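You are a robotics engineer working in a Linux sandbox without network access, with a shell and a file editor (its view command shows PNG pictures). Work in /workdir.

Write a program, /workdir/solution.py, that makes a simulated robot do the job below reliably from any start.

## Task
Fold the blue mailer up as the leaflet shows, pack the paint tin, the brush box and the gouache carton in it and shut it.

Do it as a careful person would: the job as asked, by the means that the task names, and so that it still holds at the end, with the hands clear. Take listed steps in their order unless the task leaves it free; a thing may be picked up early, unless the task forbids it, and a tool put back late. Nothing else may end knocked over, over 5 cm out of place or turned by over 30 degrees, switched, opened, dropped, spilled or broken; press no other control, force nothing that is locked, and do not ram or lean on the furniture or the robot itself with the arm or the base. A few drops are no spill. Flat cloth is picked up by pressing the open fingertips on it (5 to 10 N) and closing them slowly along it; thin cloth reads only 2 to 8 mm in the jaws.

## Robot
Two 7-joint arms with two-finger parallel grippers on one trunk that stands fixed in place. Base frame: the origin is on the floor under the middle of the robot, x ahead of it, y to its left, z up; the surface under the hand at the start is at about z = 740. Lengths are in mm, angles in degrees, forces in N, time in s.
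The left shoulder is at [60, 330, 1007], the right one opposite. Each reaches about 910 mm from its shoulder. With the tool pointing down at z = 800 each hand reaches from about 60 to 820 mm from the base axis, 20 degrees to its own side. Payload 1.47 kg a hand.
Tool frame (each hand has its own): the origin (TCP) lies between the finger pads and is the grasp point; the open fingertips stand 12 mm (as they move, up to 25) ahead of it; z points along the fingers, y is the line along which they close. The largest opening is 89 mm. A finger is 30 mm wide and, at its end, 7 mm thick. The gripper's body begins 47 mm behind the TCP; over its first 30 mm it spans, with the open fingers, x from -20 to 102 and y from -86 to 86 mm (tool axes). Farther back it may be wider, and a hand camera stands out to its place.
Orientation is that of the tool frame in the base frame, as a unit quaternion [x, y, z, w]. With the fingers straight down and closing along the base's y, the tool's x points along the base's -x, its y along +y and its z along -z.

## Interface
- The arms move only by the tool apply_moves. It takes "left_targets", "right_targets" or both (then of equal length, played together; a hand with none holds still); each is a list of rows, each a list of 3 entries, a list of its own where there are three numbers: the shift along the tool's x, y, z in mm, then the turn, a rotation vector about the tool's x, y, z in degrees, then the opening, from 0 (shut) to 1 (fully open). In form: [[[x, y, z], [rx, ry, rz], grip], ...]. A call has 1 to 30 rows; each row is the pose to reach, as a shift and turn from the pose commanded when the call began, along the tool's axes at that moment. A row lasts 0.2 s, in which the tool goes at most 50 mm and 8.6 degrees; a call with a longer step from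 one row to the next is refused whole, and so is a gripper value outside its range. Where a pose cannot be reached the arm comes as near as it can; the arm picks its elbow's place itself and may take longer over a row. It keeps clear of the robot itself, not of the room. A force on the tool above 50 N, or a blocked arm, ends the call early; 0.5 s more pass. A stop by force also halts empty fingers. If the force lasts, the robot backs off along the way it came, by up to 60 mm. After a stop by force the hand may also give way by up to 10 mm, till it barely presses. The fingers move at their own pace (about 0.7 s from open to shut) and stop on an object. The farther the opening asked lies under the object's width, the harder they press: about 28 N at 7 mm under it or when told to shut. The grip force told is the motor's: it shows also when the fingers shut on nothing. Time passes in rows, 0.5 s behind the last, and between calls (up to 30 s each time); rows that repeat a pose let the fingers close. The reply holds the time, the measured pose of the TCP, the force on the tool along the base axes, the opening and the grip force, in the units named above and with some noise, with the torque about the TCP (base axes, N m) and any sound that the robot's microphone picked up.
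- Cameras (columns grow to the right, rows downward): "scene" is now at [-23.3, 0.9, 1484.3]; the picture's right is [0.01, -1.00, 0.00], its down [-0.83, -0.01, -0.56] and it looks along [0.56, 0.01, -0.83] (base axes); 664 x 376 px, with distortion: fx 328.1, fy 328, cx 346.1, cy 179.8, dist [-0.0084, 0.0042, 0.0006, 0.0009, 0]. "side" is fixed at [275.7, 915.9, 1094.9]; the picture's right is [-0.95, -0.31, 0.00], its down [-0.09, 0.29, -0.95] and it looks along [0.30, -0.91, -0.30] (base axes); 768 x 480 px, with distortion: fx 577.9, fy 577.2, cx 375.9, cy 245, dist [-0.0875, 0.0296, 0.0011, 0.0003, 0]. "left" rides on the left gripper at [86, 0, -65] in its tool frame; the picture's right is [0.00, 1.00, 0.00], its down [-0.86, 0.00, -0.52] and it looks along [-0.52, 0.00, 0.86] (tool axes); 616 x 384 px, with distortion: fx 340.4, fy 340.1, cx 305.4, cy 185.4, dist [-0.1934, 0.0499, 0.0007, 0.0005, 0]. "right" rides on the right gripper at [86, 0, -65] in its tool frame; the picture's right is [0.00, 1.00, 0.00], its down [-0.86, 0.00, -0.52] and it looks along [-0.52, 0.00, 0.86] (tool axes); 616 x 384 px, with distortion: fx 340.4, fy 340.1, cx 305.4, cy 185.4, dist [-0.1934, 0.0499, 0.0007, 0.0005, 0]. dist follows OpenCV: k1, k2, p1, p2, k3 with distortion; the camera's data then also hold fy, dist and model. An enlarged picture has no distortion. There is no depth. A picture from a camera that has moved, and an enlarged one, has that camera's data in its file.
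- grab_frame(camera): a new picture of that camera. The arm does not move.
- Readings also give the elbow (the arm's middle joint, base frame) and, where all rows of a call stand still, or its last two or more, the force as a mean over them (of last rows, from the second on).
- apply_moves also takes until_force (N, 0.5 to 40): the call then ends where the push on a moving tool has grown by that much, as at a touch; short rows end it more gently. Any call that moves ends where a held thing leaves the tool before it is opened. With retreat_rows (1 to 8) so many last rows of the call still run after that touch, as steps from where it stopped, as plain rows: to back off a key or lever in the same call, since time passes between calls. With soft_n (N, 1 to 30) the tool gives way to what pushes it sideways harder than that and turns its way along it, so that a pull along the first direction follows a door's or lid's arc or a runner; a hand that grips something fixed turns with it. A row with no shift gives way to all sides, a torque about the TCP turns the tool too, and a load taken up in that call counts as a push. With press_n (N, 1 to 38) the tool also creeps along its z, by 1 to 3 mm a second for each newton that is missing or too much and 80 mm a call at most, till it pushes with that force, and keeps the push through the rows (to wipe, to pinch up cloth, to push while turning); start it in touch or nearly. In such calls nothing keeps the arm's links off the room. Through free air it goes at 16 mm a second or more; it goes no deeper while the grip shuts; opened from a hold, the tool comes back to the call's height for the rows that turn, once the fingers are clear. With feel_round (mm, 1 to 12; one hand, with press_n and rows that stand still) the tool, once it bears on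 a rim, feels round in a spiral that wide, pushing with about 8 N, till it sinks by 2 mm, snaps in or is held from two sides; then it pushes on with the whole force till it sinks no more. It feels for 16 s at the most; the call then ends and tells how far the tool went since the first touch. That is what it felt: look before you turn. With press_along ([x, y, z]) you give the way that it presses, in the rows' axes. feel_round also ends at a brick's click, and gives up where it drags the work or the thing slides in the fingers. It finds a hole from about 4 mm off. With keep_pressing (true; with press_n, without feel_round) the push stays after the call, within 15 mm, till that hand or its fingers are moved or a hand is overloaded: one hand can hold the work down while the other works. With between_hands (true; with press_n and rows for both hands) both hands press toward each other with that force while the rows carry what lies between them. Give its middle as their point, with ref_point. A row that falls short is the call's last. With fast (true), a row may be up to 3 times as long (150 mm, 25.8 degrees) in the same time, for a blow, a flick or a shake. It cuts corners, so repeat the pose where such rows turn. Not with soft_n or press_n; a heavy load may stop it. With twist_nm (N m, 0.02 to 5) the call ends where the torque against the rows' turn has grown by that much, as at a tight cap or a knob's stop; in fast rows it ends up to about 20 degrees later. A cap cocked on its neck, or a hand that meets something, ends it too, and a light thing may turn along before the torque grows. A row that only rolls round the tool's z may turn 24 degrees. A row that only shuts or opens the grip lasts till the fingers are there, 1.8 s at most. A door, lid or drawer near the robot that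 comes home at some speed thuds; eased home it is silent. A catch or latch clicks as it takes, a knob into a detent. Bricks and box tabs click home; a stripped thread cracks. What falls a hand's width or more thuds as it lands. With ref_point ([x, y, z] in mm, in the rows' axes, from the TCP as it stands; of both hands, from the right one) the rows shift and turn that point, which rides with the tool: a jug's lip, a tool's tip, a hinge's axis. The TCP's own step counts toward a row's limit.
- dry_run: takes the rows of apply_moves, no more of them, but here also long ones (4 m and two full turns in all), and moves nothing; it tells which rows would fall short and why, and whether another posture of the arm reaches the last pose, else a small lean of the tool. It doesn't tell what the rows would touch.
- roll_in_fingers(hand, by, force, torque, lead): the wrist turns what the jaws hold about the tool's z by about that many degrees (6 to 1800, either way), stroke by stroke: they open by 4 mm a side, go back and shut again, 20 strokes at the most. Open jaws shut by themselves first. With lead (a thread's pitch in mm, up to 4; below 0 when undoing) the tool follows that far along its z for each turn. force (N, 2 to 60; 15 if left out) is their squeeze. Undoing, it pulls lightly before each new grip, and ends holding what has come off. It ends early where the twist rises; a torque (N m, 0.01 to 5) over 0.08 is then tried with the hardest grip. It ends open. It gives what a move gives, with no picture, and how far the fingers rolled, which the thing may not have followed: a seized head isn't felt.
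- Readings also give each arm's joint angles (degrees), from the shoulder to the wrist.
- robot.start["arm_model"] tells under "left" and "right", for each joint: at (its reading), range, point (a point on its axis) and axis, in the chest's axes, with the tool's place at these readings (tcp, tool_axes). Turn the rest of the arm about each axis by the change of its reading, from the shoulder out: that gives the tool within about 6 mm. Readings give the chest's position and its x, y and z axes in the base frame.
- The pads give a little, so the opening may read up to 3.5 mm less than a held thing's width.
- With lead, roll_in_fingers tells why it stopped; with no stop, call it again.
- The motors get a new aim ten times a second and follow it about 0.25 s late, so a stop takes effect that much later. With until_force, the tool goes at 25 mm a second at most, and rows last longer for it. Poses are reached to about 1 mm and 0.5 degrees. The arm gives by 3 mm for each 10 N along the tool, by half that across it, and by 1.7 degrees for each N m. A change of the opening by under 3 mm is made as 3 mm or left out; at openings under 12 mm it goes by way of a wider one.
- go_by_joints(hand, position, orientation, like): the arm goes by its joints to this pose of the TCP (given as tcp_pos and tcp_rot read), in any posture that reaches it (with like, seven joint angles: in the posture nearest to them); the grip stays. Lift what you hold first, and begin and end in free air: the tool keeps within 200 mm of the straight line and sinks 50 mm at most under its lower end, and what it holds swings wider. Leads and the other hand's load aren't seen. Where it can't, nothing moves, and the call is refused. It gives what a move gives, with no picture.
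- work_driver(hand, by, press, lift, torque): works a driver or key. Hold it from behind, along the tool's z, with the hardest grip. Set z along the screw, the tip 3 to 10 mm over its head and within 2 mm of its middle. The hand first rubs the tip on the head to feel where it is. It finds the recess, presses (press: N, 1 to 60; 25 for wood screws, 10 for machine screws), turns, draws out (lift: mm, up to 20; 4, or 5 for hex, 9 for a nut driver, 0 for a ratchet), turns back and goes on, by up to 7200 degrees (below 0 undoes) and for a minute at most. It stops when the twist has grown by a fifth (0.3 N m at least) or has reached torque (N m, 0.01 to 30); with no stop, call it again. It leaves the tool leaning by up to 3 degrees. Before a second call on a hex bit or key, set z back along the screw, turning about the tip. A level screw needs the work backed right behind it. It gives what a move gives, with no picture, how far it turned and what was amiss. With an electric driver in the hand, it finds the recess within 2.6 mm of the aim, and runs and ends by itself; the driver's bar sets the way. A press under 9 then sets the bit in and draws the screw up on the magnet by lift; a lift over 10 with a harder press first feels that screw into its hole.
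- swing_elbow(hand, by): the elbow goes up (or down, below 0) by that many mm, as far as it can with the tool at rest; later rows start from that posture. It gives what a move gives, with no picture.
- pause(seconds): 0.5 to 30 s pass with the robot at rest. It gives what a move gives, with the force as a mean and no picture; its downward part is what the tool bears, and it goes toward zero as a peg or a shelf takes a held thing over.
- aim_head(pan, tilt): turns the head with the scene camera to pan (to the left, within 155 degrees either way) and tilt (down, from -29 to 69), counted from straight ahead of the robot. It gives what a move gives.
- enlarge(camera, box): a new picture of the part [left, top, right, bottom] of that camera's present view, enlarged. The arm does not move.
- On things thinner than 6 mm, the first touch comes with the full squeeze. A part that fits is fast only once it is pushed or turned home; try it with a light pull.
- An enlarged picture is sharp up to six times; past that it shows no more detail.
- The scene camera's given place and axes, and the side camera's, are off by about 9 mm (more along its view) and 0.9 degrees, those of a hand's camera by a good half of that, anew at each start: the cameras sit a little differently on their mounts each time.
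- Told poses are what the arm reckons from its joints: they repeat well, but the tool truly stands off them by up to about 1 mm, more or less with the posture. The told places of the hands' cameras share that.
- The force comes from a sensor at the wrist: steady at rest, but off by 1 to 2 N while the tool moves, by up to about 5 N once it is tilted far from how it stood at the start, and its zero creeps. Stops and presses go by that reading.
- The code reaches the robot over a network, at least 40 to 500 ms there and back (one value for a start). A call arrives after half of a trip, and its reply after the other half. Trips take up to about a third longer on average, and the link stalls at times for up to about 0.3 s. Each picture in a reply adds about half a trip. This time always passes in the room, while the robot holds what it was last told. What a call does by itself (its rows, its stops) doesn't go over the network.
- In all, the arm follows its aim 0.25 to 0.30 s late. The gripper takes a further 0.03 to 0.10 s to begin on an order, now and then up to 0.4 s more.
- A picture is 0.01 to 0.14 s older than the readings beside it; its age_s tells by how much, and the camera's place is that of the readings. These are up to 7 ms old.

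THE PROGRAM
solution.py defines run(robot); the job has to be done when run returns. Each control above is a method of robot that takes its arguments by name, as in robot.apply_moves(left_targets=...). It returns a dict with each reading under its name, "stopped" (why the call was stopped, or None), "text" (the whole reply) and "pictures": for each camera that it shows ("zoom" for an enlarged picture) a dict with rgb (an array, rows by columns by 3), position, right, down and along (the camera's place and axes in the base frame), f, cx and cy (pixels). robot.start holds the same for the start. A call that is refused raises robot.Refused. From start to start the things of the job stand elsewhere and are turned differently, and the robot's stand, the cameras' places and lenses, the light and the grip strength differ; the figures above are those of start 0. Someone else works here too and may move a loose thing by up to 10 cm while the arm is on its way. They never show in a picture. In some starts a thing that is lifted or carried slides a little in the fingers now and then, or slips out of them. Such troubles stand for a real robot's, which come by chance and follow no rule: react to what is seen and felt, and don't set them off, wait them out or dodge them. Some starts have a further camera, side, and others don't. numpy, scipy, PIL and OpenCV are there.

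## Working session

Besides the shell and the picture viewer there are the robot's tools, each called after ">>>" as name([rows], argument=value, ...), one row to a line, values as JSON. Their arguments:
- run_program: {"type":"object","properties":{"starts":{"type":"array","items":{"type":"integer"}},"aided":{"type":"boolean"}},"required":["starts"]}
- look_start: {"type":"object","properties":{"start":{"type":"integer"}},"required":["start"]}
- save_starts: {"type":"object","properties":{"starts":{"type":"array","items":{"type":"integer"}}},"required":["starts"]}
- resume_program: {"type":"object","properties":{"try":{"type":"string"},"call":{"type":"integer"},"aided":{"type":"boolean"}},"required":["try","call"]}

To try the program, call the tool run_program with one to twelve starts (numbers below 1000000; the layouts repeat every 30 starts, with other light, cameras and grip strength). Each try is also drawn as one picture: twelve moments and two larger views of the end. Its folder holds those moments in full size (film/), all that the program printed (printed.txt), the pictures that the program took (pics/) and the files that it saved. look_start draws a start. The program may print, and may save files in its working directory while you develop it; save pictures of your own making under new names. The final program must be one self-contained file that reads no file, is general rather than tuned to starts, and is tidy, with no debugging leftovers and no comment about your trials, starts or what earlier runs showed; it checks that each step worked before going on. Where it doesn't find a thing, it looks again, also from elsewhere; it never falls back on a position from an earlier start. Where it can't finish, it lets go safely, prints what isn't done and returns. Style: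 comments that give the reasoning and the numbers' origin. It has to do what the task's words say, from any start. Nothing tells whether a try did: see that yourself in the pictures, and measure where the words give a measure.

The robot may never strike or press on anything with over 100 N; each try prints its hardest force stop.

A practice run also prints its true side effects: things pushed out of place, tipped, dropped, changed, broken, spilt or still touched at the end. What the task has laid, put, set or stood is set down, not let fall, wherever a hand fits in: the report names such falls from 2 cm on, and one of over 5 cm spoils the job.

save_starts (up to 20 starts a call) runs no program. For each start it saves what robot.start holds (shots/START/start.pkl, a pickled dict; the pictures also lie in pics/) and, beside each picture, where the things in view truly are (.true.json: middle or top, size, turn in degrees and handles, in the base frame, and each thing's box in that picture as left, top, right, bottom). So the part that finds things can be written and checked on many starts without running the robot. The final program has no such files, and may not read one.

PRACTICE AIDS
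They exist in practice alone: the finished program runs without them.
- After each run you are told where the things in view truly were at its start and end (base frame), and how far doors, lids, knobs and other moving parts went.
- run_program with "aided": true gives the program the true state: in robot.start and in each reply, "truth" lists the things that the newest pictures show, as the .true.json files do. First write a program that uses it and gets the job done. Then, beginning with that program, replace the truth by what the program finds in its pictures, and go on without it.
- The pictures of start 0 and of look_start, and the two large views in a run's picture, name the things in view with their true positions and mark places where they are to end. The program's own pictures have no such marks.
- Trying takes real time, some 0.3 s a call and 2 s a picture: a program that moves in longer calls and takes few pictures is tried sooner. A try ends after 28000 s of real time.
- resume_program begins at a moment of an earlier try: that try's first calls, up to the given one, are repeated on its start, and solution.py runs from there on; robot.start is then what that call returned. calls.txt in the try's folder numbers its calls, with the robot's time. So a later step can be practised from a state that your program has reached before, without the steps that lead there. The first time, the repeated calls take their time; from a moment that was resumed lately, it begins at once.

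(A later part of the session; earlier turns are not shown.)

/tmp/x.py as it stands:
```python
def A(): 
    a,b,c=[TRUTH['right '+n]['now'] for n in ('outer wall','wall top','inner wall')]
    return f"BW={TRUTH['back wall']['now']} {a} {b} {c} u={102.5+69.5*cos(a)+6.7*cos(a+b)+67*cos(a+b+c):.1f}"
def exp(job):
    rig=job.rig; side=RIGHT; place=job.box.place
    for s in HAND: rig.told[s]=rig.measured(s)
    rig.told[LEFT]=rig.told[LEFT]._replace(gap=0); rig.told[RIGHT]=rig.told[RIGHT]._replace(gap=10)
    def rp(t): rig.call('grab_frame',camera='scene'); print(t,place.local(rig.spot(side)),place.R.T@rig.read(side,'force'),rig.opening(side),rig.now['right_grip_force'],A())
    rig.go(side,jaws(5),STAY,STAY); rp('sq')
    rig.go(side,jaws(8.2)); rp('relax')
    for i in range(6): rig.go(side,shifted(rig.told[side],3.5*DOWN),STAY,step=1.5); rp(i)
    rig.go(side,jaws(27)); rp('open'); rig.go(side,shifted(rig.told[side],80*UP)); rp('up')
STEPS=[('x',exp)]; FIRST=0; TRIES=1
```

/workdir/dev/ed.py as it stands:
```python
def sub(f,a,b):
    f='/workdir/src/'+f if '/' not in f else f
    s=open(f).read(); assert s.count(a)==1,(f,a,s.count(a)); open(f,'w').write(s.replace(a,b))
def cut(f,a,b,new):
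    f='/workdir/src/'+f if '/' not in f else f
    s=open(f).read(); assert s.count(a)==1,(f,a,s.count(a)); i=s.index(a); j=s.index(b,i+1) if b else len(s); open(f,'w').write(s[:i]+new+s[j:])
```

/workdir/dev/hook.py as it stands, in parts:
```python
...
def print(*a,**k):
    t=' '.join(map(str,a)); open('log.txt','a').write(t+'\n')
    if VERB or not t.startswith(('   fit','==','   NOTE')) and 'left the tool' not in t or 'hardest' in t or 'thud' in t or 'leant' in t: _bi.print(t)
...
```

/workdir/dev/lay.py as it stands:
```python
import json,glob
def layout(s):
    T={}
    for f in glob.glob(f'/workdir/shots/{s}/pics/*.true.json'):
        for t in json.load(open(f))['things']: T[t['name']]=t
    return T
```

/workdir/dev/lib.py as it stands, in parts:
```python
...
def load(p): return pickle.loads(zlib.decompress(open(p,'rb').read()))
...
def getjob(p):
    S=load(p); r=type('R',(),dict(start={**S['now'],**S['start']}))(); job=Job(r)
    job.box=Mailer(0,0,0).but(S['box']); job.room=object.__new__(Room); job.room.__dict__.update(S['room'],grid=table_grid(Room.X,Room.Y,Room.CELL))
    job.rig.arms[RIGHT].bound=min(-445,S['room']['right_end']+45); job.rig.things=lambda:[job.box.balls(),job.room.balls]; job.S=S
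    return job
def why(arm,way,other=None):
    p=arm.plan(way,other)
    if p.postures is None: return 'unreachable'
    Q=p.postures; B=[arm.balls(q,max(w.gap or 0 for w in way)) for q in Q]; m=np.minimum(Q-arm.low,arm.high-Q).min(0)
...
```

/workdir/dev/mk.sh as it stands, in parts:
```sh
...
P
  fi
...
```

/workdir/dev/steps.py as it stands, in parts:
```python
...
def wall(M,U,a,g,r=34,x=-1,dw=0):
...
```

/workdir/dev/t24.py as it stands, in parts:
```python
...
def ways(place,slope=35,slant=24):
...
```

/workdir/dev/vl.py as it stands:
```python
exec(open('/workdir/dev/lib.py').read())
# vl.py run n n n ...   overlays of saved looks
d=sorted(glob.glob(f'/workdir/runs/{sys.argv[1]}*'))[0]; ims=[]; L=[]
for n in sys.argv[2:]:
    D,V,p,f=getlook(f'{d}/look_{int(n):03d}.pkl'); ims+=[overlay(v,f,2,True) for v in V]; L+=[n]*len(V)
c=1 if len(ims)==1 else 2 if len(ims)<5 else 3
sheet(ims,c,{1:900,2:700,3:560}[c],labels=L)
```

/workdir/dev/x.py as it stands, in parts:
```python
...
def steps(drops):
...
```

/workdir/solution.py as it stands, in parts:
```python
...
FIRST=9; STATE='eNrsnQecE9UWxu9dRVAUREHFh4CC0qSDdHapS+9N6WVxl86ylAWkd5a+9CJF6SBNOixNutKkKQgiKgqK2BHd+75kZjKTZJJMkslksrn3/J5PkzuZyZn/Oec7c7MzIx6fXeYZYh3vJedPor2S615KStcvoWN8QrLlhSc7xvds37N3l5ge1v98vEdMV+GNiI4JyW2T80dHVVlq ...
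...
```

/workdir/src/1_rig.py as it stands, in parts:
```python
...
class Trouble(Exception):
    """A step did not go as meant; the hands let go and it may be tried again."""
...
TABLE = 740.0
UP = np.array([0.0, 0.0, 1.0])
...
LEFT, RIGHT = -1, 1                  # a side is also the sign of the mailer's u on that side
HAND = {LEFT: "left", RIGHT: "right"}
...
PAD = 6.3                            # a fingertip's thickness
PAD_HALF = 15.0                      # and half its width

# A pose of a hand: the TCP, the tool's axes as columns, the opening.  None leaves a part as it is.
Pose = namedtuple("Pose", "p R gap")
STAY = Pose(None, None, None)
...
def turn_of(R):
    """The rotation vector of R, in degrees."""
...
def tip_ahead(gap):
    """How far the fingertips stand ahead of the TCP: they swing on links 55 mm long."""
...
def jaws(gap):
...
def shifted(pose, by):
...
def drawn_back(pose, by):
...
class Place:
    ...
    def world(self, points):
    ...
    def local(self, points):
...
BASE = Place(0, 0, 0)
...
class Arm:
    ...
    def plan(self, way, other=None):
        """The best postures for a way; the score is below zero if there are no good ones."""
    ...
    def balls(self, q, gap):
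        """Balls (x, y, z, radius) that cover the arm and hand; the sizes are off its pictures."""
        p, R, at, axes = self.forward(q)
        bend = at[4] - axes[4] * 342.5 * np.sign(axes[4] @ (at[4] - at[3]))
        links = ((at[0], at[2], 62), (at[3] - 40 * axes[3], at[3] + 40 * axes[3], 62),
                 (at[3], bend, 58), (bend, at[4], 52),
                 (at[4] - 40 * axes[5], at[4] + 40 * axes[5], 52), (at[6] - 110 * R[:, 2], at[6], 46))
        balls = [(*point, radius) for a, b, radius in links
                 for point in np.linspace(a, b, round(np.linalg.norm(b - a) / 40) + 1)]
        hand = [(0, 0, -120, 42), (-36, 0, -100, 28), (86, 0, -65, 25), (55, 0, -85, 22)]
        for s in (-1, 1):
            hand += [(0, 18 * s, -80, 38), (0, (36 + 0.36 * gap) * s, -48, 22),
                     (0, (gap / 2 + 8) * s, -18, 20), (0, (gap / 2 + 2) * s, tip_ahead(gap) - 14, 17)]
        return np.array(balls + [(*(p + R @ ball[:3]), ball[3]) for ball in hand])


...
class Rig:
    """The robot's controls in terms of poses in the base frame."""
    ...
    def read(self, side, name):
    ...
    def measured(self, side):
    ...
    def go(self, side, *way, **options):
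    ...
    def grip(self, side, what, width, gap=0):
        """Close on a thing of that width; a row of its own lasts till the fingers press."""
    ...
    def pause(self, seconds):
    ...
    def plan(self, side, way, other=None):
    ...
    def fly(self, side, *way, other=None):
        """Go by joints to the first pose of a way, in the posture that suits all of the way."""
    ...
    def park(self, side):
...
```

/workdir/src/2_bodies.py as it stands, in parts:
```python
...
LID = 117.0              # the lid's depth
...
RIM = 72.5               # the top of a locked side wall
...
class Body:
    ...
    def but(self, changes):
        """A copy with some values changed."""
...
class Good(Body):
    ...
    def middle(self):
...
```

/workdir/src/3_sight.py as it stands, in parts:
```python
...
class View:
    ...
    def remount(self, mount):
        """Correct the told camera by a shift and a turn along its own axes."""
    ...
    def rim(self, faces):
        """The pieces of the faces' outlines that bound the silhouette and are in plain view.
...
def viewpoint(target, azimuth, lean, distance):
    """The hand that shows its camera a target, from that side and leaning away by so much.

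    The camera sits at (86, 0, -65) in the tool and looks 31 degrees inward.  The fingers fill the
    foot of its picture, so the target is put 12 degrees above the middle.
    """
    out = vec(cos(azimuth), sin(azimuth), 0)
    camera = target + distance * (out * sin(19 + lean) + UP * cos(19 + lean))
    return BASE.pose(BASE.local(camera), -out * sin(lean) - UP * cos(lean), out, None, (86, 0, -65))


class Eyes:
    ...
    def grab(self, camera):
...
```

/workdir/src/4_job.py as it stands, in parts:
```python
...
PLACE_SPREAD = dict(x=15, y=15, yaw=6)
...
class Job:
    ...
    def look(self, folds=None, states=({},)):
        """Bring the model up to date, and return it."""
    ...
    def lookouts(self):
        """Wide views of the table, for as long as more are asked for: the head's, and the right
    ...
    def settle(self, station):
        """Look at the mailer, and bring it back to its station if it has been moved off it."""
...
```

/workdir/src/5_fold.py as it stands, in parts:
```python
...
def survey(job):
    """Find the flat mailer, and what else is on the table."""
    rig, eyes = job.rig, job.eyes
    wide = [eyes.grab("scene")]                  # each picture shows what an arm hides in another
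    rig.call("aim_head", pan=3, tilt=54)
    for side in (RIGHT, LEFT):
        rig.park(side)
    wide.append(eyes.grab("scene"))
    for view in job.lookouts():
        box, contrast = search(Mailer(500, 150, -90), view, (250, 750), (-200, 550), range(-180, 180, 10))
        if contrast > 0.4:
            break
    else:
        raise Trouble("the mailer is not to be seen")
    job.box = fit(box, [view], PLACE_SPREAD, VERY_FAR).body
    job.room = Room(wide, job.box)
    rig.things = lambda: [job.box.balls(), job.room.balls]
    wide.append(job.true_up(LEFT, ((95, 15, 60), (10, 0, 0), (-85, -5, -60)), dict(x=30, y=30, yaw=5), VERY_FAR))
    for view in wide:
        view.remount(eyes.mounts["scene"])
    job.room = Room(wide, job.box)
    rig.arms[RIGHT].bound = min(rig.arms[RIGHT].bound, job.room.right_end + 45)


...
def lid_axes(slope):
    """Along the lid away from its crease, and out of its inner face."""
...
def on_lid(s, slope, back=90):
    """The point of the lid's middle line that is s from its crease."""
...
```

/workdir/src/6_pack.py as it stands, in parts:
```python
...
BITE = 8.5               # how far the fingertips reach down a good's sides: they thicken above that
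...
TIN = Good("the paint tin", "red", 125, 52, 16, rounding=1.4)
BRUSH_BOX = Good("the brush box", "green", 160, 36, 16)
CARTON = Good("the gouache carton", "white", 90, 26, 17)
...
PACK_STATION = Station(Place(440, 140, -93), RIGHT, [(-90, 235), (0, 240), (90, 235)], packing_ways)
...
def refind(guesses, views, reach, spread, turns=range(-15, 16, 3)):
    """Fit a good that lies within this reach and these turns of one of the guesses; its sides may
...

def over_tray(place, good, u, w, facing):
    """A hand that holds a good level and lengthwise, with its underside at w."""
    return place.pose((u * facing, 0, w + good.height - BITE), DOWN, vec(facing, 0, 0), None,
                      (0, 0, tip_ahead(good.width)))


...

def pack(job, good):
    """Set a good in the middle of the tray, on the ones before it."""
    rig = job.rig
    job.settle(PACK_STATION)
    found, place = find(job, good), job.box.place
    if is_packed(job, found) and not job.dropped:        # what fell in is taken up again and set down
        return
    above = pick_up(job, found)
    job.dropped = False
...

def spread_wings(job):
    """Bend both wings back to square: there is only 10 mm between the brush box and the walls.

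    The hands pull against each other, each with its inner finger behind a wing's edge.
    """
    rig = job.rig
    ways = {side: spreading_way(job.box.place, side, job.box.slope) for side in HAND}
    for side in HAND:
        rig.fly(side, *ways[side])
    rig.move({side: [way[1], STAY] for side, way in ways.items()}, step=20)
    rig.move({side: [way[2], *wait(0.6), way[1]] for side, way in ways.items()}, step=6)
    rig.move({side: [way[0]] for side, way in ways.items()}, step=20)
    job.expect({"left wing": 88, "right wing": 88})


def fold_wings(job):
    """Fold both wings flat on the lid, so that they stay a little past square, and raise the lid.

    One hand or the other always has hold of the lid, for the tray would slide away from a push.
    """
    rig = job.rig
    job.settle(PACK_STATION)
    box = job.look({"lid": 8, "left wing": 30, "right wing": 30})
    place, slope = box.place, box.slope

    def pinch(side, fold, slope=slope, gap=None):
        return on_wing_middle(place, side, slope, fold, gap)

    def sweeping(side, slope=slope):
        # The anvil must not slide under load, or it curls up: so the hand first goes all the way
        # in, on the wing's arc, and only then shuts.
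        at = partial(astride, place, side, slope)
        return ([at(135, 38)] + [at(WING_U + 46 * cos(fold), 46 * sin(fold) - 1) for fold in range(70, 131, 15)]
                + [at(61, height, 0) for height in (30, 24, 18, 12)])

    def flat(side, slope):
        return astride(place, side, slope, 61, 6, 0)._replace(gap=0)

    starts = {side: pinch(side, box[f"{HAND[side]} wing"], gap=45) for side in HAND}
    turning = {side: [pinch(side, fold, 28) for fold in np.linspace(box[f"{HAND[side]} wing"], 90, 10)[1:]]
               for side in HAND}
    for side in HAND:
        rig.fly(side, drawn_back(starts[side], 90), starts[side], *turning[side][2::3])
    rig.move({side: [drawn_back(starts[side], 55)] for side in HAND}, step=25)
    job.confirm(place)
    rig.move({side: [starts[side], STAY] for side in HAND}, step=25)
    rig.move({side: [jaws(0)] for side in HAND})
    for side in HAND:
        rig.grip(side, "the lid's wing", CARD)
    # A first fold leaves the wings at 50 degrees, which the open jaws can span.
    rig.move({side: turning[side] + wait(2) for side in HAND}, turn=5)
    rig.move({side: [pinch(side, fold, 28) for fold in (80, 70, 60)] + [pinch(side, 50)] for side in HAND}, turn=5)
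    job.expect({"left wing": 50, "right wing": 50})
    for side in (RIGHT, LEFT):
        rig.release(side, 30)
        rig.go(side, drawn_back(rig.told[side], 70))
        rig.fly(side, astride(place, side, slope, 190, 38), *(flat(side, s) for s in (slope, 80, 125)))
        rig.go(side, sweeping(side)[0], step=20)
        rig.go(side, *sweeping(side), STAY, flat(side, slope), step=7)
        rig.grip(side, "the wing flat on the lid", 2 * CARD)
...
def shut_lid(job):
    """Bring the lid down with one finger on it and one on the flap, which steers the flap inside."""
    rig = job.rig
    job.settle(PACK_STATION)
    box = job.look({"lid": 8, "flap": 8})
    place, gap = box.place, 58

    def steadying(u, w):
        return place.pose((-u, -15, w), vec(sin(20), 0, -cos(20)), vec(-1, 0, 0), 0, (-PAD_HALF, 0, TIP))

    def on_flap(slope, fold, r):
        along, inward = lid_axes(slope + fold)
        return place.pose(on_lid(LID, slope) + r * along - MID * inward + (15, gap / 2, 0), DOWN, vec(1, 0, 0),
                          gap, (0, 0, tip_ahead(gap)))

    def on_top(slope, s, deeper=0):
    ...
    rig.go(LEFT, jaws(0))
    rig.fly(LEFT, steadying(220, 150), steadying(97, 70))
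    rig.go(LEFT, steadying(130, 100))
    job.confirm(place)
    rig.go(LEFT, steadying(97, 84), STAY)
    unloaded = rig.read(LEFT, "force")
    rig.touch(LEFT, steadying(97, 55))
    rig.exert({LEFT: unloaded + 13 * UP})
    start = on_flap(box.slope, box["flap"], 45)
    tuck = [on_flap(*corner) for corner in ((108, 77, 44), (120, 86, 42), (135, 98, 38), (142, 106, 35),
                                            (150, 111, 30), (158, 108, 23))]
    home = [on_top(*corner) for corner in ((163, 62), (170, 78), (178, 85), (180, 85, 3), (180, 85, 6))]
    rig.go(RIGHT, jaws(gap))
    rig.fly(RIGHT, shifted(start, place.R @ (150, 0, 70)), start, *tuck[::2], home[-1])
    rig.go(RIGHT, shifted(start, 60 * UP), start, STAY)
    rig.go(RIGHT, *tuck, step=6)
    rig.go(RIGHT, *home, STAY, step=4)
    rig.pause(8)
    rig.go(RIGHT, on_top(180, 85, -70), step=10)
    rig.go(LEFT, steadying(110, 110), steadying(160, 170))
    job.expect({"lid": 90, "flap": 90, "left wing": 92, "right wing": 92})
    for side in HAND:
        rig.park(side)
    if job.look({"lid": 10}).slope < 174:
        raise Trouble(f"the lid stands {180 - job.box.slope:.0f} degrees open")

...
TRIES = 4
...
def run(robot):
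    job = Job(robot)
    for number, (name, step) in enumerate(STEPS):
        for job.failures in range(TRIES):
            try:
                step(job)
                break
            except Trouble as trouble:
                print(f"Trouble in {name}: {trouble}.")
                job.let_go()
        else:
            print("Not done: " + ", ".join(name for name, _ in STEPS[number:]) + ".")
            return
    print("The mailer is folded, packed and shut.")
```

```bash
cd /workdir; export OMP_NUM_THREADS=1; python3 - <<'E'
exec(open('dev/ed.py').read())
sub('5_fold.py','''    wide.append(eyes.grab("scene"))
    for view in job.lookouts():
''','''    for view in job.lookouts():
        wide.append(view)
''')
sub('5_fold.py','''        view.remount(eyes.mounts["scene"])''','''        view.remount(eyes.mounts[view.camera])''')
sub('6_pack.py','''        for job.failures in range(TRIES):
            try:''','''        for failures in range(TRIES):
            job.failures = failures
            try:''')
sub('6_pack.py','''def fold_wings(job):
    """Fold both wings flat on the lid, so that they stay a little past square, and raise the lid.

    One hand or the other always has hold of the lid, for the tray would slide away from a push.
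    """
    rig = job.rig
    job.settle(PACK_STATION)
    box = job.look({"lid": 8, "left wing": 30, "right wing": 30})
    place, slope = box.place, box.slope
''','''def crease_wings(job):
    """Fold both wings flat on the lid, so that they stay a little past square, and raise the lid.

    One hand or the other always has hold of the lid, for the tray would slide away from a push.
    """
    rig, box = job.rig, job.box
    place, slope = box.place, box.slope
    low = 28 if slope < 55 else slope            # leaves the hands most room over the tray
''')
sub('6_pack.py','''[pinch(side, fold, 28) for fold in np.linspace(box''','''[pinch(side, fold, low) for fold in np.linspace(box''')
sub('6_pack.py','''[pinch(side, fold, 28) for fold in (80, 70, 60)]''','''[pinch(side, fold, low) for fold in (80, 70, 60)]''')
sub('6_pack.py','''    spread_wings(job)
    for side in HAND:
        rig.park(side)
    box = job.look({"lid": 8, "flap": 8, "left wing": 12, "right wing": 12})
    if min(box["left wing"], box["right wing"]) < 78:
        raise Trouble("a wing would not clear its side wall")
''','''

def wings_of(box):
    return box["left wing"], box["right wing"]


def fold_wings(job):
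    """Leave the lid upright and its wings square, so that they pass between goods and walls."""
    job.settle(PACK_STATION)
    states = [{}] + [{"lid": lid, "left wing": 103, "right wing": 103} for lid in (-50, 9) if job.failures]
    box = job.look({"lid": 8, "left wing": 30, "right wing": 30}, states)
    if box.slope < 75 or min(wings_of(box)) < 78:
        crease_wings(job)
    if max(wings_of(job.box)) > 95:
        spread_wings(job)
    for side in HAND:
        job.rig.park(side)
    if min(wings_of(job.look({"lid": 8, "flap": 8, "left wing": 12, "right wing": 12}))) < 78:
        raise Trouble("a wing would not clear its side wall")
''')
sub('6_pack.py','''    box = job.look({"lid": 8, "flap": 8})
    place, gap = box.place, 58
''','''    box = job.look({"lid": 8, "flap": 8}, [{}] + [{"lid": lid} for lid in (9, 35, 60, 85) if job.failures])
    place, gap = box.place, 58
''')
cut('6_pack.py','''    start = on_flap(box.slope, box["flap"], 45)
''','''    rig.pause(8)''','''    # The lid's slope, the flap's fold, and where the finger bears on it: the flap's tip stays 4 to
    # 8 mm inside the front wall.  What an earlier try has done already is left out.
    tuck = [on_flap(*corner) for corner in ((108, 77, 44), (120, 86, 42), (135, 98, 38), (142, 106, 35),
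                                            (150, 111, 30), (158, 108, 23)) if corner[0] > box.slope]
    home = [on_top(*corner) for corner in ((163, 62), (170, 78), (178, 85), (180, 85, 3), (180, 85, 6))
            if corner[0] >= min(box.slope, 180)]
    start = on_flap(box.slope, box["flap"], 45) if box.slope < 150 else on_top(box.slope, 62, -8)
    tuck = tuck if box.slope < 150 else [start]
    rig.go(RIGHT, jaws(gap))
    rig.fly(RIGHT, shifted(start, place.R @ (150, 0, 70)), start, *tuck[::2], home[-1])
    rig.go(RIGHT, shifted(start, 60 * UP), start, STAY)
    rig.go(RIGHT, *tuck, step=6)
    rig.go(RIGHT, *home, STAY, step=4)
''')
E
cat > dev/t36.py <<'E'
exec(open('/workdir/dev/lib.py').read())
for s,f,r in ((99,69,45),(108,77,44),(120,86,42),(135,98,38),(142,106,35),(150,111,30),(158,108,23),(163,100,0),(170,95,0)):
    print(s,f,on_lid(LID,s),on_lid(LID,s)+62*lid_axes(s+f)[0], on_lid(LID,s)+r*lid_axes(s+f)[0])
E
python3 dev/t36.py
```

```text
99 69 [  0.   43.2 185.6] [  0.  -17.4 198.5] [  0.   -0.8 194.9]
108 77 [  0.   25.3 181.3] [  0.  -36.4 175.9] [  0.  -18.5 177.4]
120 86 [  0.    3.  171.3] [  0.  -52.7 144.1] [  0.  -34.7 152.9]
135 98 [  0.  -21.2 152.7] [  0.  -58.5 103.2] [  0.  -44.1 122.4]
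142 106 [  0.  -30.7 142. ] [  0.  -53.9  84.5] [  0.  -43.8 109.6]
150 111 [  0.  -39.8 128.5] [  0.  -49.5  67.3] [  0.  -44.5  98.9]
158 108 [  0.  -47.  113.8] [  0.  -51.3  52. ] [  0.  -48.6  90.9]
163 100 [  0.  -50.4 104.2] [  0.  -57.9  42.7] [  0.  -50.4 104.2]
170 95 [  0.  -53.7  90.3] [  0.  -59.1  28.6] [  0.  -53.7  90.3]
```

```bash
cd /workdir; export OMP_NUM_THREADS=1; python3 - <<'E'
exec(open('dev/ed.py').read())
sub('6_pack.py','''where the finger bears on it: the flap's tip stays 4 to
    # 8 mm inside the front wall.  What an earlier try has done already is left out.''','''where the finger bears on it: the flap's tip passes
    # the rim 10 mm inside the front wall.  What an earlier try has done already is left out.''')
E
cat dev/xd.py > dev/x.py; cat >> dev/x.py <<'E'
TRIES=5
import sys as _s
_move=Rig.move; CUTS={}; CNT={}
def _mv(self,ways,step=40,turn=8,**o):
    f=_s._getframe(1); f=f.f_back if f.f_code.co_name=='go' else f
    key=(f.f_code.co_name,JOB.failures,step,turn); CNT[key]=CNT.get(key,0)+1
    c=CUTS.get(key)
    if c and c[0]==CNT[key]:
        _move(self,{s:list(w)[:c[1]] for s,w in ways.items()},step,turn,**o); raise Trouble('cut')
    return _move(self,ways,step,turn,**o)
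Rig.move=_mv
CUTS={('crease_wings',0,40,5):(2,9),('crease_wings',1,40,5):(4,9),('shut_lid',0,6,8):(1,3),('shut_lid',1,6,8):(1,9),('shut_lid',2,4,8):(1,2)}
def far(job,good):
    job.failures=2; pack(job,good)
STEPS=steps(((TIN,10,0),))+[('far',partial(far,good=BRUSH_BOX))]+steps(((CARTON,85,0),))+list(STEPS[12:]); FIRST=0
E
dev/mk.sh dev dev/x.py runs/089_start46/state_9.pkl
```

```text
resume at call 214
```

>>> resume_program(try="089_start46", call=214, aided=true)

```text
start 46: the program ran to its end; ended at 632 s after 55 calls; force stops 0; side effects: paint tin was let fall 4 cm into its place; picture: runs/093_start46/film.png
truly, at the start (base frame, mm): blue mailer middle [452.0, 117.0, 741.0], turned -150.0 degrees; paint tin middle [398.0, -225.0, 757.0], turned 7.0 degrees; blue mailer inside top [454.0, 113.0, 743.0], turned -150.0 degrees; brush box middle [407.0, -302.0, 757.0], turned 7.0 degrees; gouache carton middle [415.0, -369.0, 757.0], turned 7.0 degrees; goods board middle [406.0, -294.0, 744.0], turned 7.0 degrees; blue mailer right outer wall middle [332.0, 48.0, 741.0], turned to 0.0 degrees (shut 90.0, open 0.0); blue mailer right back ear middle [388.0, -29.0, 741.0], turned to 0.0 degrees (shut 90.0, open 0.0); blue mailer right wall top middle [299.0, 30.0, 741.0], turned to 0.0 degrees (shut 90.0, open 0.0); blue mailer back wall middle [500.0, 33.0, 741.0], turned to -0.0 degrees (shut 90.0, open 0.0); blue mailer right inner wall middle [267.0, 11.0, 741.0], turned to 0.0 degrees (shut 90.0, open 0.0); blue mailer right front ear middle [295.0, 136.0, 741.0], turned to -0.0 degrees (shut 90.0, open 0.0); blue mailer front wall middle [405.0, 200.0, 741.0], turned to 0.0 degrees (shut 90.0, open 0.0); blue mailer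 right lid wing middle [444.0, -107.0, 741.0], turned to 0.0 degrees (shut 90.0, open 0.0); blue mailer lid middle [546.0, -49.0, 741.0], turned to 0.0 degrees (shut 90.0, open 0.0); blue mailer left back ear middle [610.0, 98.0, 741.0], turned to 0.0 degrees (shut 90.0, open 0.0)
truly, at the end (base frame, mm): blue mailer middle [456.0, 140.0, 741.0], turned -93.0 degrees; paint tin middle [455.0, 88.0, 788.0], turned 87.0 degrees; blue mailer inside top [460.0, 140.0, 743.0], turned -93.0 degrees; brush box middle [407.0, -302.0, 757.0], turned 7.0 degrees; gouache carton middle [415.0, -369.0, 757.0], turned 7.0 degrees; goods board middle [406.0, -294.0, 744.0], turned 7.0 degrees; blue mailer left wall top middle [462.0, 240.0, 810.0], turned to 93.0 degrees (shut 90.0, open 0.0); blue mailer left lid wing middle [578.0, 251.0, 842.0], turned to -1.4 degrees (shut 90.0, open 0.0); blue mailer left outer wall middle [462.0, 244.0, 776.0], turned to 89.6 degrees (shut 90.0, open 0.0); blue mailer left inner wall middle [462.0, 237.0, 776.0], turned to 86.4 degrees (shut 90.0, open 0.0); blue mailer right lid wing middle [563.0, 16.0, 842.0], turned to 0.0 degrees (shut 90.0, open 0.0); blue mailer right wall top middle [450.0, 40.0, 811.0], turned to 87.7 degrees (shut 90.0, open 0.0); blue mailer front wall middle [395.0, 144.0, 776.0], turned to 89.9 degrees (shut 90.0, open 0.0); blue mailer lid middle [570.0, 134.0, 842.0], turned to -57.5 degrees (shut 90.0, open 0.0); blue mailer right outer wall middle [450.0, 37.0, 776.0], turned to 89.6 degrees (shut 90.0, open 0.0)
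truly, parts that move: blue mailer right outer wall turns from 90 (shut) to 0 (open) degrees: 0 at the start, 0 to 89.6 on the way, 89.6 at the end; blue mailer right back ear turns from 90 (shut) to 0 (open) degrees: 0 at the start, 0 to 89.5 on the way, 89.5 at the end; blue mailer right wall top turns from 90 (shut) to 0 (open) degrees: 0 at the start, 0 to 87.8 on the way, 87.7 at the end; blue mailer back wall turns from 90 (shut) to 0 (open) degrees: -0 at the start, -0 to 89 on the way, 89 at the end; blue mailer right inner wall turns from 90 (shut) to 0 (open) degrees: 0 at the start, 0 to 91.7 on the way, 91.7 at the end; blue mailer right front ear turns from 90 (shut) to 0 (open) degrees: -0 at the start, -0 to 89.5 on the way, 89.5 at the end; blue mailer front wall turns from 90 (shut) to 0 (open) degrees: 0 at the start, 0 to 89.9 on the way, 89.9 at the end; blue mailer right lid wing turns from 90 (shut) to 0 (open) degrees: 0 at the start, 0 to 0 on the way, 0 at the end
   fit 217 scene 1.00/0.53/1.00 red err [ 1.8  3.9  0.  -0.3] p0 r0 /0
   fit 221 right 0.84/1.00/1.00 red err [ 1.   1.5 -0.2 -0.1] p0 r0 /0
   fit 223 right 0.99/0.94/1.00 red err [ 0.5  1.4 -1.3 -0.2] p0 r0 /0
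DROP the paint tin 10 [53.1 -0.5 48. ] 180 38
   fit 234 scene 0.56/0.39/0.52/0.17/1.00/0.42/0.62/0.41/0.54/0.34/0.22/0.26/0.13/0.15/1.00 red err [ 1.7  0.5 -1.7  0.4] p-38 r0 /38
   at call 235 BW=89 FW=90 LBE=90 LFE=90 LIW=86 LOW=90 LWT=93 RBE=90 RFE=90 RIW=92 ROW=90 RWT=88 lid=-58
Trouble in pack: the right arm cannot reach there.
   fit 238 scene 0.58/0.39/0.52/0.13/1.00/0.42/0.62/0.41/0.54/0.29/0.22/0.24/0.19/0.13/1.00 red err [ 1.7  0.5 -1.7  0.4] p-38 r0 /38
   at call 239 BW=89 FW=90 LBE=90 LFE=90 LIW=86 LOW=90 LWT=93 RBE=90 RFE=90 RIW=92 ROW=90 RWT=88 lid=-58
Trouble in pack: the right arm cannot reach there.
   fit 244 right 0.00/0.00/0.00/0.00/0.00/0.00/0.00/0.00/0.00/0.00/0.00/0.00/0.00/0.00/0.00 red err [-13.6  35.1 -37.   -9. ] p0 r0 /38
   fit 248 right 0.39/0.41/0.40/0.37/0.38/0.44/0.33/0.37/0.90/0.56/0.99/0.86/0.61/0.45/1.00 red err [ 1.8 -0.2 -1.7  0.1] p38 r0 /38
   at call 249 BW=89 FW=90 LBE=90 LFE=90 LIW=86 LOW=90 LWT=93 RBE=90 RFE=90 RIW=92 ROW=90 RWT=88 lid=-58
Trouble in pack: the right arm cannot reach there.
   fit 254 right 0.00/0.00/0.10/0.00/0.05/0.05/0.05/0.05/0.00/0.05/0.00/0.00/0.00/0.00/0.10 red err [-33.2  15.9  10.1 -69. ] p-60 r0 /38
   fit 258 right 0.41/0.40/0.44/0.44/0.40/0.41/0.33/0.37/0.91/0.57/0.99/0.86/0.62/0.40/1.00 red err [ 2.  -0.3 -1.7  0.1] p38 r0 /38
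   at call 259 BW=89 FW=90 LBE=90 LFE=90 LIW=86 LOW=90 LWT=93 RBE=90 RFE=90 RIW=92 ROW=90 RWT=88 lid=-58
Trouble in pack: the right arm cannot reach there.
   fit 264 right 0.00/0.00/0.05/0.10/0.20/0.15/0.00/0.10/0.00/0.10/0.10/0.10/0.05/0.09/0.20 red err [-21.    1.9  -1.7 -44.9] p-41 r0 /38
   fit 268 right 0.40/0.40/0.42/0.39/0.40/0.44/0.33/0.37/0.89/0.57/0.99/0.83/0.61/0.87/1.00 red err [ 1.8 -0.3 -1.7  0.2] p38 r0 /38
   at call 269 BW=89 FW=90 LBE=90 LFE=90 LIW=86 LOW=90 LWT=93 RBE=90 RFE=90 RIW=92 ROW=90 RWT=88 lid=-58
Trouble in pack: the right arm cannot reach there.
Not done: pack, far, drop, pack, folding the tuck flap, folding the lid's wings, shutting the lid.
BW=89 FW=90 LBE=90 LFE=90 LIW=86 LOW=90 LWT=93 RBE=90 RFE=90 RIW=92 ROW=90 RWT=88 lid=-58
```

```bash
cd /workdir; export OMP_NUM_THREADS=1; python3 - <<'E'
exec(open('dev/ed.py').read())
cut('6_pack.py','def over_tray(','def pack(job','''class Grasp(namedtuple("Grasp", "facing slant u", defaults=[0])):
    """Jaws across a good's width: the end that the hand's camera faces, by how much the hand is
    pitched less than the good, and how far from the middle it grips."""

    def on(self, good, depth=BITE, gap=None):
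        """With the fingertips so deep below the good's top."""
        axes = good.but({"pitch": good["pitch"] - self.slant}).axes
        at = good.middle + good.axes @ (self.u, 0, good.height / 2 - BITE)
        pose = BASE.pose(BASE.local(at), -axes[:, 2], self.facing * axes[:, 0], gap, (0, 0, tip_ahead(good.width)))
        return drawn_back(pose, BITE - depth)

    def over_tray(self, good, place, turn, w):
        """Holding the good level and lengthwise, with its underside at w."""
        return self.on(good.but(dict(x=place.x, y=place.y, z=TABLE + w + good.height / 2,
                                     yaw=place.yaw + turn, pitch=0, roll=0)))


def pick_up(job, good):
    """Grip a good.  Returns the function that gives the hand's pose over the tray."""
    rig, eyes, place = job.rig, job.eyes, job.box.place

    def way(grasp, turn):
        return ([grasp.on(good, depth) for depth in (-75, BITE, -90)]
                + [grasp.over_tray(good, place, turn, w) for w in (100, 0)])

    def merit(option):
        # Little turning is best, and the camera has to stay above the tray's rim.
        poses = way(*option)
        lowest = min((pose.p + pose.R @ HAND_CAMERA)[2] for pose in poses) - TABLE
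        return (rig.plan(RIGHT, poses).score - np.linalg.norm(turn_of(poses[0].R.T @ poses[-1].R)) / 20
                - abs(option[0].slant) / 5 - max(0, RIM + 22 - lowest))

    # The arm cannot follow every lean; then it takes over a part of it when it sets the good down.
    slants = {0, np.clip(good["pitch"] / 2, -22, 22)}
    grasp, turn = max(itertools.product(itertools.starmap(Grasp, itertools.product((1, -1), slants)), (0, 180)),
                      key=merit)
    rig.go(RIGHT, jaws(good.width + 24))
    rig.fly(RIGHT, *way(grasp, turn))
    # The hand's camera is the truer one.  Its two pictures give the height as well, and the last
    # shows that the good is still there.
    views, spread = [], dict(x=8, y=8, yaw=4, z=6)
    if job.dropped:
        spread = dict(PLACE_SPREAD, z=15, pitch=10, roll=10)
    for height, reach in ((75, 30), (14, 8)):
        rig.go(RIGHT, grasp.on(good, -height), STAY, step=25)
        views.append(eyes.grab("right"))
        good = refind([good], views, reach, spread)
    for spare, u in ((12, 0), (6, 0), (6, 20), (6, -20)):      # a neighbour may lie close by
        grasp = grasp._replace(u=u)
        rig.go(RIGHT, grasp.on(good, -8, good.width + spare), STAY, STAY, step=15)
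        rig.go(RIGHT, grasp.on(good), step=5, until_force=5)
        if (grasp.on(good).p - rig.measured(RIGHT).p) @ grasp.on(good).R[:, 2] < 3:
            rig.grip(RIGHT, good.name, good.width, good.width - 5)
            return partial(grasp.over_tray, good, place, turn)
        rig.go(RIGHT, grasp.on(good, -8), step=15)
    raise Trouble(f"the fingers find no room beside {good.name}")


''')
sub('1_rig.py','''PAD_HALF = 15.0                      # and half its width
''','''PAD_HALF = 15.0                      # and half its width
HAND_CAMERA = (86, 0, -65)           # its place in the tool's frame
''')
sub('1_rig.py','(86, 0, -65, 25)','(*HAND_CAMERA, 25)')
sub('3_sight.py','''    The camera sits at (86, 0, -65) in the tool and looks 31 degrees inward.  The fingers fill the
    foot of its picture, so the target is put 12 degrees above the middle.''','''    The camera looks 31 degrees inward from the tool's z.  The fingers fill the foot of its
    picture, so the target is put 12 degrees above the middle.''')
sub('3_sight.py','None, (86, 0, -65))','None, HAND_CAMERA)')
E
cat > dev/t37.py <<'E'
exec(open('/workdir/dev/lib.py').read())
job=getjob('runs/089_start46/state_9.pkl'); place=job.box.place; rig=job.rig
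for good,u,w,pitch in ((TIN,53,48,38),(TIN,-53,48,-38),(BRUSH_BOX,30,55,25),(CARTON,70,62,40),(TIN,135,48,-43),(CARTON,142,39,-49),(CARTON,125,44,-72)):
    x,y,z=place.world((u,0,w)); good=good.but(dict(x=x,y=y,z=z,yaw=place.yaw,pitch=-pitch)); print(good.name,u,pitch)
    for f in (1,-1):
      for s in {0,np.clip(good['pitch']/2,-22,22)}:
        for turn in (0,180):
            g=Grasp(f,s); poses=[g.on(good,d) for d in (-75,BITE,-90)]+[g.over_tray(good,place,turn,w) for w in (100,0)]
            lowest=min((p.p+p.R@HAND_CAMERA)[2] for p in poses)-TABLE
            if lowest>75: print('   ',f,s,turn,round(lowest),why(rig.arms[RIGHT],poses))
E
python3 dev/t37.py
```

```text
the paint tin 53 38
    1 0 0 95 unreachable
    1 0 180 95 unreachable
    -1 -19.0 0 102 score 19 jnt4 62 elb 59 swing 12 wall 183
    -1 -19.0 180 102 score -26 jnt7 -19 elb 49 swing 66 wall 183
the paint tin -53 -38
    1 19.0 0 102 score 17 jnt7 27 elb 53 swing -8 wall 183
    1 19.0 180 102 score 18 jnt7 46 elb 97 swing 32 wall 183
    -1 0 0 95 score 20 jnt4 64 elb 87 swing -15 wall 183
    -1 0 180 95 score -24 jnt7 -17 elb 80 swing 60 wall 157
the brush box 30 25
    1 0 0 97 unreachable
    1 0 180 97 unreachable
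    1 -12.5 0 76 score 17 jnt7 27 elb 66 swing 7 wall 183
    1 -12.5 180 76 score 15 jnt7 27 elb 66 swing 30 wall 183
    -1 0 0 97 unreachable
    -1 0 180 97 unreachable
    -1 -12.5 0 113 score 20 jnt4 69 elb 66 swing 7 wall 183
    -1 -12.5 180 113 score -23 jnt7 -15 elb 63 swing 70 wall 183
the gouache carton 70 40
    1 0 0 98 unreachable
    1 0 180 98 unreachable
    -1 0 0 76 unreachable
    -1 0 180 76 unreachable
    -1 -20.0 0 117 score 20 jnt4 64 elb 61 swing 13 wall 183
    -1 -20.0 180 117 score -27 jnt7 -20 elb 45 swing 65 wall 183
the paint tin 135 -43
    1 21.5 0 97 score 15 jnt7 23 elb 45 swing 3 wall 179
    1 21.5 180 97 score 19 jnt4 49 elb 109 swing 19 wall 179
    -1 0 0 95 score 20 jnt4 41 elb 87 swing 5 wall 166
    -1 0 180 95 score -27 jnt7 -22 elb 85 swing 53 wall 133
the gouache carton 142 -49
    1 22.0 0 80 score 14 jnt7 24 elb 42 swing 4 wall 173
    1 22.0 180 80 score 20 jnt4 45 elb 110 swing 16 wall 173
    -1 0 0 98 score 19 jnt7 33 elb 86 swing 7 wall 163
    -1 0 180 98 score -28 jnt7 -23 elb 85 swing 53 wall 119
the gouache carton 125 -72
    -1 0 0 98 score 12 jnt7 13 elb 86 swing 7 wall 153
    -1 0 180 98 score -29 jnt7 -24 elb 84 swing 51 wall 42
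```

```bash
cd /workdir; dev/mk.sh dev dev/x.py runs/089_start46/state_9.pkl
```

```text
resume at call 214
```

>>> resume_program(try="089_start46", call=214, aided=true)

```text
start 46: the program ran to its end; ended at 1003 s after 254 calls; force stops 0; side effects: none; picture: runs/094_start46/film.png
truly, at the start (base frame, mm): blue mailer middle [452.0, 117.0, 741.0], turned -150.0 degrees; paint tin middle [398.0, -225.0, 757.0], turned 7.0 degrees; blue mailer inside top [454.0, 113.0, 743.0], turned -150.0 degrees; brush box middle [407.0, -302.0, 757.0], turned 7.0 degrees; gouache carton middle [415.0, -369.0, 757.0], turned 7.0 degrees; goods board middle [406.0, -294.0, 744.0], turned 7.0 degrees; blue mailer right outer wall middle [332.0, 48.0, 741.0], turned to 0.0 degrees (shut 90.0, open 0.0); blue mailer right back ear middle [388.0, -29.0, 741.0], turned to 0.0 degrees (shut 90.0, open 0.0); blue mailer right wall top middle [299.0, 30.0, 741.0], turned to 0.0 degrees (shut 90.0, open 0.0); blue mailer back wall middle [500.0, 33.0, 741.0], turned to -0.0 degrees (shut 90.0, open 0.0); blue mailer right inner wall middle [267.0, 11.0, 741.0], turned to 0.0 degrees (shut 90.0, open 0.0); blue mailer right front ear middle [295.0, 136.0, 741.0], turned to -0.0 degrees (shut 90.0, open 0.0); blue mailer front wall middle [405.0, 200.0, 741.0], turned to 0.0 degrees (shut 90.0, open 0.0); blue mailer right lid wing middle [444.0, -107.0, 741.0], turned to 0.0 degrees (shut 90.0, open 0.0); blue mailer lid middle [546.0, -49.0, 741.0], turned to 0.0 degrees (shut 90.0, open 0.0); blue mailer left back ear middle [610.0, 98.0, 741.0], turned to 0.0 degrees (shut 90.0, open 0.0)
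truly, at the end (base frame, mm): blue mailer middle [459.0, 144.0, 741.0], turned -93.0 degrees; paint tin middle [457.0, 126.0, 751.0], turned 87.0 degrees; blue mailer inside top [463.0, 144.0, 743.0], turned -93.0 degrees; brush box middle [459.0, 147.0, 767.0], turned 87.0 degrees; gouache carton middle [459.0, 146.0, 783.0], turned 87.0 degrees; goods board middle [406.0, -294.0, 744.0], turned 7.0 degrees; blue mailer left lid wing middle [493.0, 229.0, 867.0], turned to 103.4 degrees (shut 90.0, open 0.0); blue mailer left wall top middle [464.0, 244.0, 810.0], turned to 92.8 degrees (shut 90.0, open 0.0); blue mailer left outer wall middle [464.0, 248.0, 776.0], turned to 89.6 degrees (shut 90.0, open 0.0); blue mailer left inner wall middle [464.0, 241.0, 776.0], turned to 86.6 degrees (shut 90.0, open 0.0); blue mailer tuck flap middle [476.0, 143.0, 936.0], turned to 70.9 degrees (shut 90.0, open 0.0); blue mailer lid middle [513.0, 142.0, 870.0], turned to 7.2 degrees (shut 90.0, open 0.0); blue mailer right lid wing middle [484.0, 57.0, 867.0], turned to 103.4 degrees (shut 90.0, open 0.0); blue mailer front wall middle [397.0, 148.0, 776.0], turned to 89.8 degrees (shut 90.0, open 0.0); blue mailer right wall top middle [453.0, 44.0, 811.0], turned to 87.4 degrees (shut 90.0, open 0.0)
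truly, parts that move: blue mailer right outer wall turns from 90 (shut) to 0 (open) degrees: 0 at the start, 0 to 89.6 on the way, 89.6 at the end; blue mailer right back ear turns from 90 (shut) to 0 (open) degrees: 0 at the start, 0 to 89.6 on the way, 89.5 at the end; blue mailer right wall top turns from 90 (shut) to 0 (open) degrees: 0 at the start, 0 to 87.8 on the way, 87.4 at the end; blue mailer back wall turns from 90 (shut) to 0 (open) degrees: -0 at the start, -0 to 90.3 on the way, 89.6 at the end; blue mailer right inner wall turns from 90 (shut) to 0 (open) degrees: 0 at the start, 0 to 92 on the way, 92 at the end; blue mailer right front ear turns from 90 (shut) to 0 (open) degrees: -0 at the start, -0 to 89.5 on the way, 89.5 at the end; blue mailer front wall turns from 90 (shut) to 0 (open) degrees: 0 at the start, 0 to 89.9 on the way, 89.8 at the end; blue mailer right lid wing turns from 90 (shut) to 0 (open) degrees: 0 at the start, -1.8 to 172 on the way, 103.4 at the end
  fit 288 right 0.84/0.94/0.94 green err [ 0.  -0.2 -1.9  0.6] p0 r0 /0
   fit 290 right 0.88/0.92/0.91 green err [-0.1 -0.5 -2.4  0.6] p0 r0 /0
   fit 305 right 0.61/0.75/0.75 green err [ 0.2 21.3  0.  -0.5] p0 r0 /0
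   at call 305 BW=89 FW=90 LBE=90 LFE=90 LIW=86 LOW=90 LWT=93 RBE=90 RFE=90 RIW=92 ROW=90 RWT=88 lid=-57
Trouble in far: the brush box does not lie as it should.
   fit 310 right 0.51/0.75/0.75 green err [ 0.4 21.   0.  -0.6] p0 r0 /0
   fit 314 right 0.83/0.96/0.96 green err [-0.1  0.  -2.  -0.1] p0 r0 /0
   fit 316 right 0.87/0.93/0.91 green err [-0.  -0.6 -2.6 -0.2] p0 r0 /0
   fit 331 right 0.71/0.79/0.79 green err [-1.3 -3.7  0.  -0.5] p0 r0 /0
   fit 334 scene 0.84/1.00/1.00 white err [ 1.7  5.2  0.5 -0.1] p0 r0 /0
   fit 338 right 0.86/1.00/1.00 white err [-0.4  1.7 -1.3 -0.2] p0 r0 /0
   fit 340 right 0.76/1.00/1.00 white err [-0.7  1.5 -2.  -0.3] p0 r0 /0
DROP the gouache carton 85 [138.4  -0.   41. ] 183 54
   fit 351 scene 0.54/0.52/0.89/0.55/0.62/0.58/0.64/0.60/0.27/0.35/0.21/0.26/0.20/0.33/0.88 paper err [0.2 1.9 2.2 2.8] p-55 r0 /54
   fit 355 right 1.00/1.00/1.00 paper err [-0.4 -1.7  3.5  0.6] p-60 r0 /54
   fit 357 right 1.00/1.00/1.00 paper err [-0.5 -0.2  1.6  0.2] p-58 r1 /54
   fit 370 scene 0.86/1.00/1.00 white err [ 0.7  0.7  0.5 -0.4] p0 r0 /0
   at call 398 BW=90 FW=90 LBE=90 LFE=90 LIW=86 LLW=50 LOW=90 LWT=93 RBE=90 RFE=90 RIW=92 RLW=50 ROW=90 RWT=88 TF=70 lid=-59
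Trouble in folding the lid's wings: cut.
   STOP 424 stopped in row 19 (right hand): the held thing left the tool; the commanded pose is now the measured one
   at call 436 BW=89 FW=90 LBE=90 LFE=90 LIW=87 LLW=172 LOW=90 LWT=93 RBE=90 RFE=90 RIW=92 RLW=172 ROW=90 RWT=87 TF=70 lid=12
Trouble in folding the lid's wings: cut.
   at call 451 BW=90 FW=90 LBE=90 LFE=90 LIW=87 LLW=103 LOW=90 LWT=93 RBE=90 RFE=90 RIW=92 RLW=103 ROW=90 RWT=87 TF=82 lid=5
Trouble in folding the lid's wings: the right arm cannot reach there.
   at call 458 BW=90 FW=90 LBE=90 LFE=90 LIW=87 LLW=103 LOW=90 LWT=93 RBE=90 RFE=90 RIW=92 RLW=103 ROW=90 RWT=87 TF=82 lid=7
Trouble in folding the lid's wings: the right arm cannot reach there.
   at call 465 BW=90 FW=90 LBE=90 LFE=90 LIW=87 LLW=103 LOW=90 LWT=93 RBE=90 RFE=90 RIW=92 RLW=103 ROW=90 RWT=87 TF=77 lid=8
Trouble in folding the lid's wings: the right arm cannot reach there.
Not done: folding the lid's wings, shutting the lid.
BW=90 FW=90 LBE=90 LFE=90 LIW=87 LLW=103 LOW=90 LWT=93 RBE=90 RFE=90 RIW=92 RLW=103 ROW=90 RWT=87 TF=71 lid=7
```

```bash
cd /workdir; head -12 runs/094_start46/log.txt; grep -n "^2[3-6]" runs/094_start46/trace.txt | cut -c1-70 | head -30; export OMP_NUM_THREADS=1; ls runs/094_start46 | grep look_4; python3 - <<'E'
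exec(open('/workdir/dev/lib.py').read())
for p in sorted(glob.glob('runs/094_start46/look_4*.pkl')):
    D=load(p); f=D['found']; print(p[-7:],{k:round(f[k]) for k in ('x','y','yaw','lid','flap','left wing','right wing')})
E
```

```text
   fit 217 scene 1.00/0.53/1.00 red err [ 1.8  3.9  0.  -0.3] p0 r0 /0
   fit 221 right 0.84/1.00/1.00 red err [ 0.6  1.9  0.  -0.1] p0 r0 /0
   fit 223 right 0.93/0.94/1.00 red err [ 0.6  1.7 -0.8 -0.2] p0 r0 /0
DROP the paint tin 10 [55.2 -2.3 48. ] 180 39
   fit 234 scene 0.55/0.42/0.60/0.15/1.00/0.40/0.57/0.42/0.52/0.30/0.21/0.26/0.30/0.17/1.00 red err [ 2.1  1.4 -1.7  0.4] p-38 r0 /39
   fit 238 right 0.73/0.73/0.73 red err [ 0.8 18.  -8.9 -0.2] p-39 r0 /39
   fit 240 right 0.71/0.71/0.69 red err [ 0.6 16.4 -9.9 -0.3] p-39 r-1 /39
   fit 253 scene 1.00/0.79/1.00 red err [ 1.8  1.   0.  -0.3] p0 r0 /0
   fit 258 right 0.85/0.85/0.85 green err [ 0.3  0.6  0.  -0.2] p0 r0 /0
   fit 262 right 1.00/1.00/1.00 green err [ 0.9  0.8 -1.8 -0.1] p0 r0 /0
   fit 264 right 1.00/1.00/1.00 green err [-1.4  0.7 -3.6 -0.1] p0 r0 /0
   fit 279 right 0.59/0.81/0.81 green err [ 0.8 19.4  0.   0.2] p0 r0 /0
11:230 go_by 530s | FW=90 LIW=86 LOW=90 LWT=93 ROW=90 RWT=88 lid=-58 @
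12:235 apply 536s | FW=90 LFE=90 LIW=86 LOW=90 LWT=93 ROW=90 RWT=88 li
13:236 go_by 540s |r 28,0,124 F0,-0,-0 g76 | BW=89 FW=90 LIW=86 LWT=93
14:237 apply 542s |r 27,-1,123 F0,-0,-0 g76 | BW=89 FW=90 LIW=86 LWT=9
15:239 apply 544s |r 30,-2,58 F0,-0,-0 g76 | BW=89 FW=90 LIW=86 LOW=90
16:241 apply 546s |r 34,-2,52 F0,-0,-0 g64 | BW=89 FW=90 LIW=86 LOW=90
17:242 apply 548s |r 39,-3,36 F-0,-0,-0 g64 | BW=89 FW=90 LIW=86 LOW=9
18:243 apply 549s |r 39,-3,36 F0,-0,-0 g52 | BW=89 FW=90 LIW=86 LOW=90
19:244 apply 552s |r -0,-0,90 F-0,-0,-1 g52 | BW=89 FW=90 LIW=86 LOW=9
20:246 apply 557s |r -0,0,14 F-0,-1,-1 g52 | BW=89 FW=90 LIW=86 LOW=90
21:247 apply 558s |r -1,-0,15 F-0,-0,0 g56 | BW=89 FW=90 LIW=86 LOW=90
22:248 apply 560s |r -1,-0,24 F-0,-0,-0 g56 | BW=89 FW=90 LIW=86 LOW=9
23:249 apply 561s |r -0,-0,136 F-1,0,-0 g56 | BW=89 FW=90 LIW=86 LOW=9
24:250 go_by 564s | FW=90 LIW=86 LOW=90 LWT=93 ROW=90 RWT=88 lid=-57 @
25:255 go_by 572s | LIW=86 LOW=90 LWT=93 RBE=90 RFE=90 RIW=92 ROW=90 R
26:256 pause 573s | LIW=86 LOW=90 LWT=93 RBE=90 RFE=90 RIW=92 ROW=90 R
27:258 go_by 579s | FW=90 LFE=90 LIW=86 LOW=90 LWT=93 ROW=90 RWT=88 li
28:259 apply 581s | FW=90 LFE=90 LIW=86 LOW=90 LWT=93 ROW=90 RWT=88 li
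29:260 go_by 583s | LFE=90 LOW=90 LWT=93 RBE=90 RFE=90 RIW=92 ROW=90 R
30:261 apply 584s | LFE=90 LOW=90 LWT=93 RBE=90 RFE=90 RIW=92 ROW=90 R
31:263 apply 587s | LIW=86 LOW=90 LWT=93 RBE=90 RFE=90 RIW=92 ROW=90 R
32:265 apply 589s | LIW=86 LOW=90 LWT=93 RBE=90 RFE=90 RIW=92 ROW=90 R
33:266 apply 590s | LIW=86 LOW=90 LWT=93 RBE=90 RFE=90 RIW=92 ROW=90 R
34:267 apply 592s | LIW=86 LOW=90 LWT=93 RBE=90 RFE=90 RIW=92 ROW=90 R
35:268 apply 598s |r 0,-1,92 F-0,-0,0 g36 | BW=89 FW=90 LIW=86 LOW=90 
look_407.pkl
look_408.pkl
look_412.pkl
look_445.pkl
look_447.pkl
look_448.pkl
look_449.pkl
look_455.pkl
look_456.pkl
look_462.pkl
look_463.pkl
407.pkl {'x': 459, 'y': 144, 'yaw': -93, 'lid': -58, 'flap': 71, 'left wing': -1, 'right wing': -2}
408.pkl {'x': 459, 'y': 144, 'yaw': -93, 'lid': -58, 'flap': 70, 'left wing': 50, 'right wing': 48}
412.pkl {'x': 459, 'y': 144, 'yaw': -94, 'lid': -59, 'flap': 70, 'left wing': 49, 'right wing': 48}
445.pkl {'x': 461, 'y': 145, 'yaw': -93, 'lid': -59, 'flap': 70, 'left wing': 51, 'right wing': 50}
447.pkl {'x': 412, 'y': 158, 'yaw': -107, 'lid': -59, 'flap': 70, 'left wing': 50, 'right wing': 50}
448.pkl {'x': 461, 'y': 145, 'yaw': -93, 'lid': -63, 'flap': 72, 'left wing': 100, 'right wing': 82}
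449.pkl {'x': 461, 'y': 145, 'yaw': -93, 'lid': -61, 'flap': 71, 'left wing': 101, 'right wing': 103}
455.pkl {'x': 461, 'y': 145, 'yaw': -93, 'lid': -60, 'flap': 71, 'left wing': 102, 'right wing': 103}
456.pkl {'x': 461, 'y': 145, 'yaw': -93, 'lid': -60, 'flap': 70, 'left wing': 102, 'right wing': 114}
462.pkl {'x': 461, 'y': 145, 'yaw': -93, 'lid': -60, 'flap': 70, 'left wing': 102, 'right wing': 114}
463.pkl {'x': 461, 'y': 145, 'yaw': -93, 'lid': -60, 'flap': 70, 'left wing': 102, 'right wing': 114}
```

```bash
cd /workdir; export OMP_NUM_THREADS=1; python3 dev/vl.py 094 240 449 448
```

```text
(no output)
```

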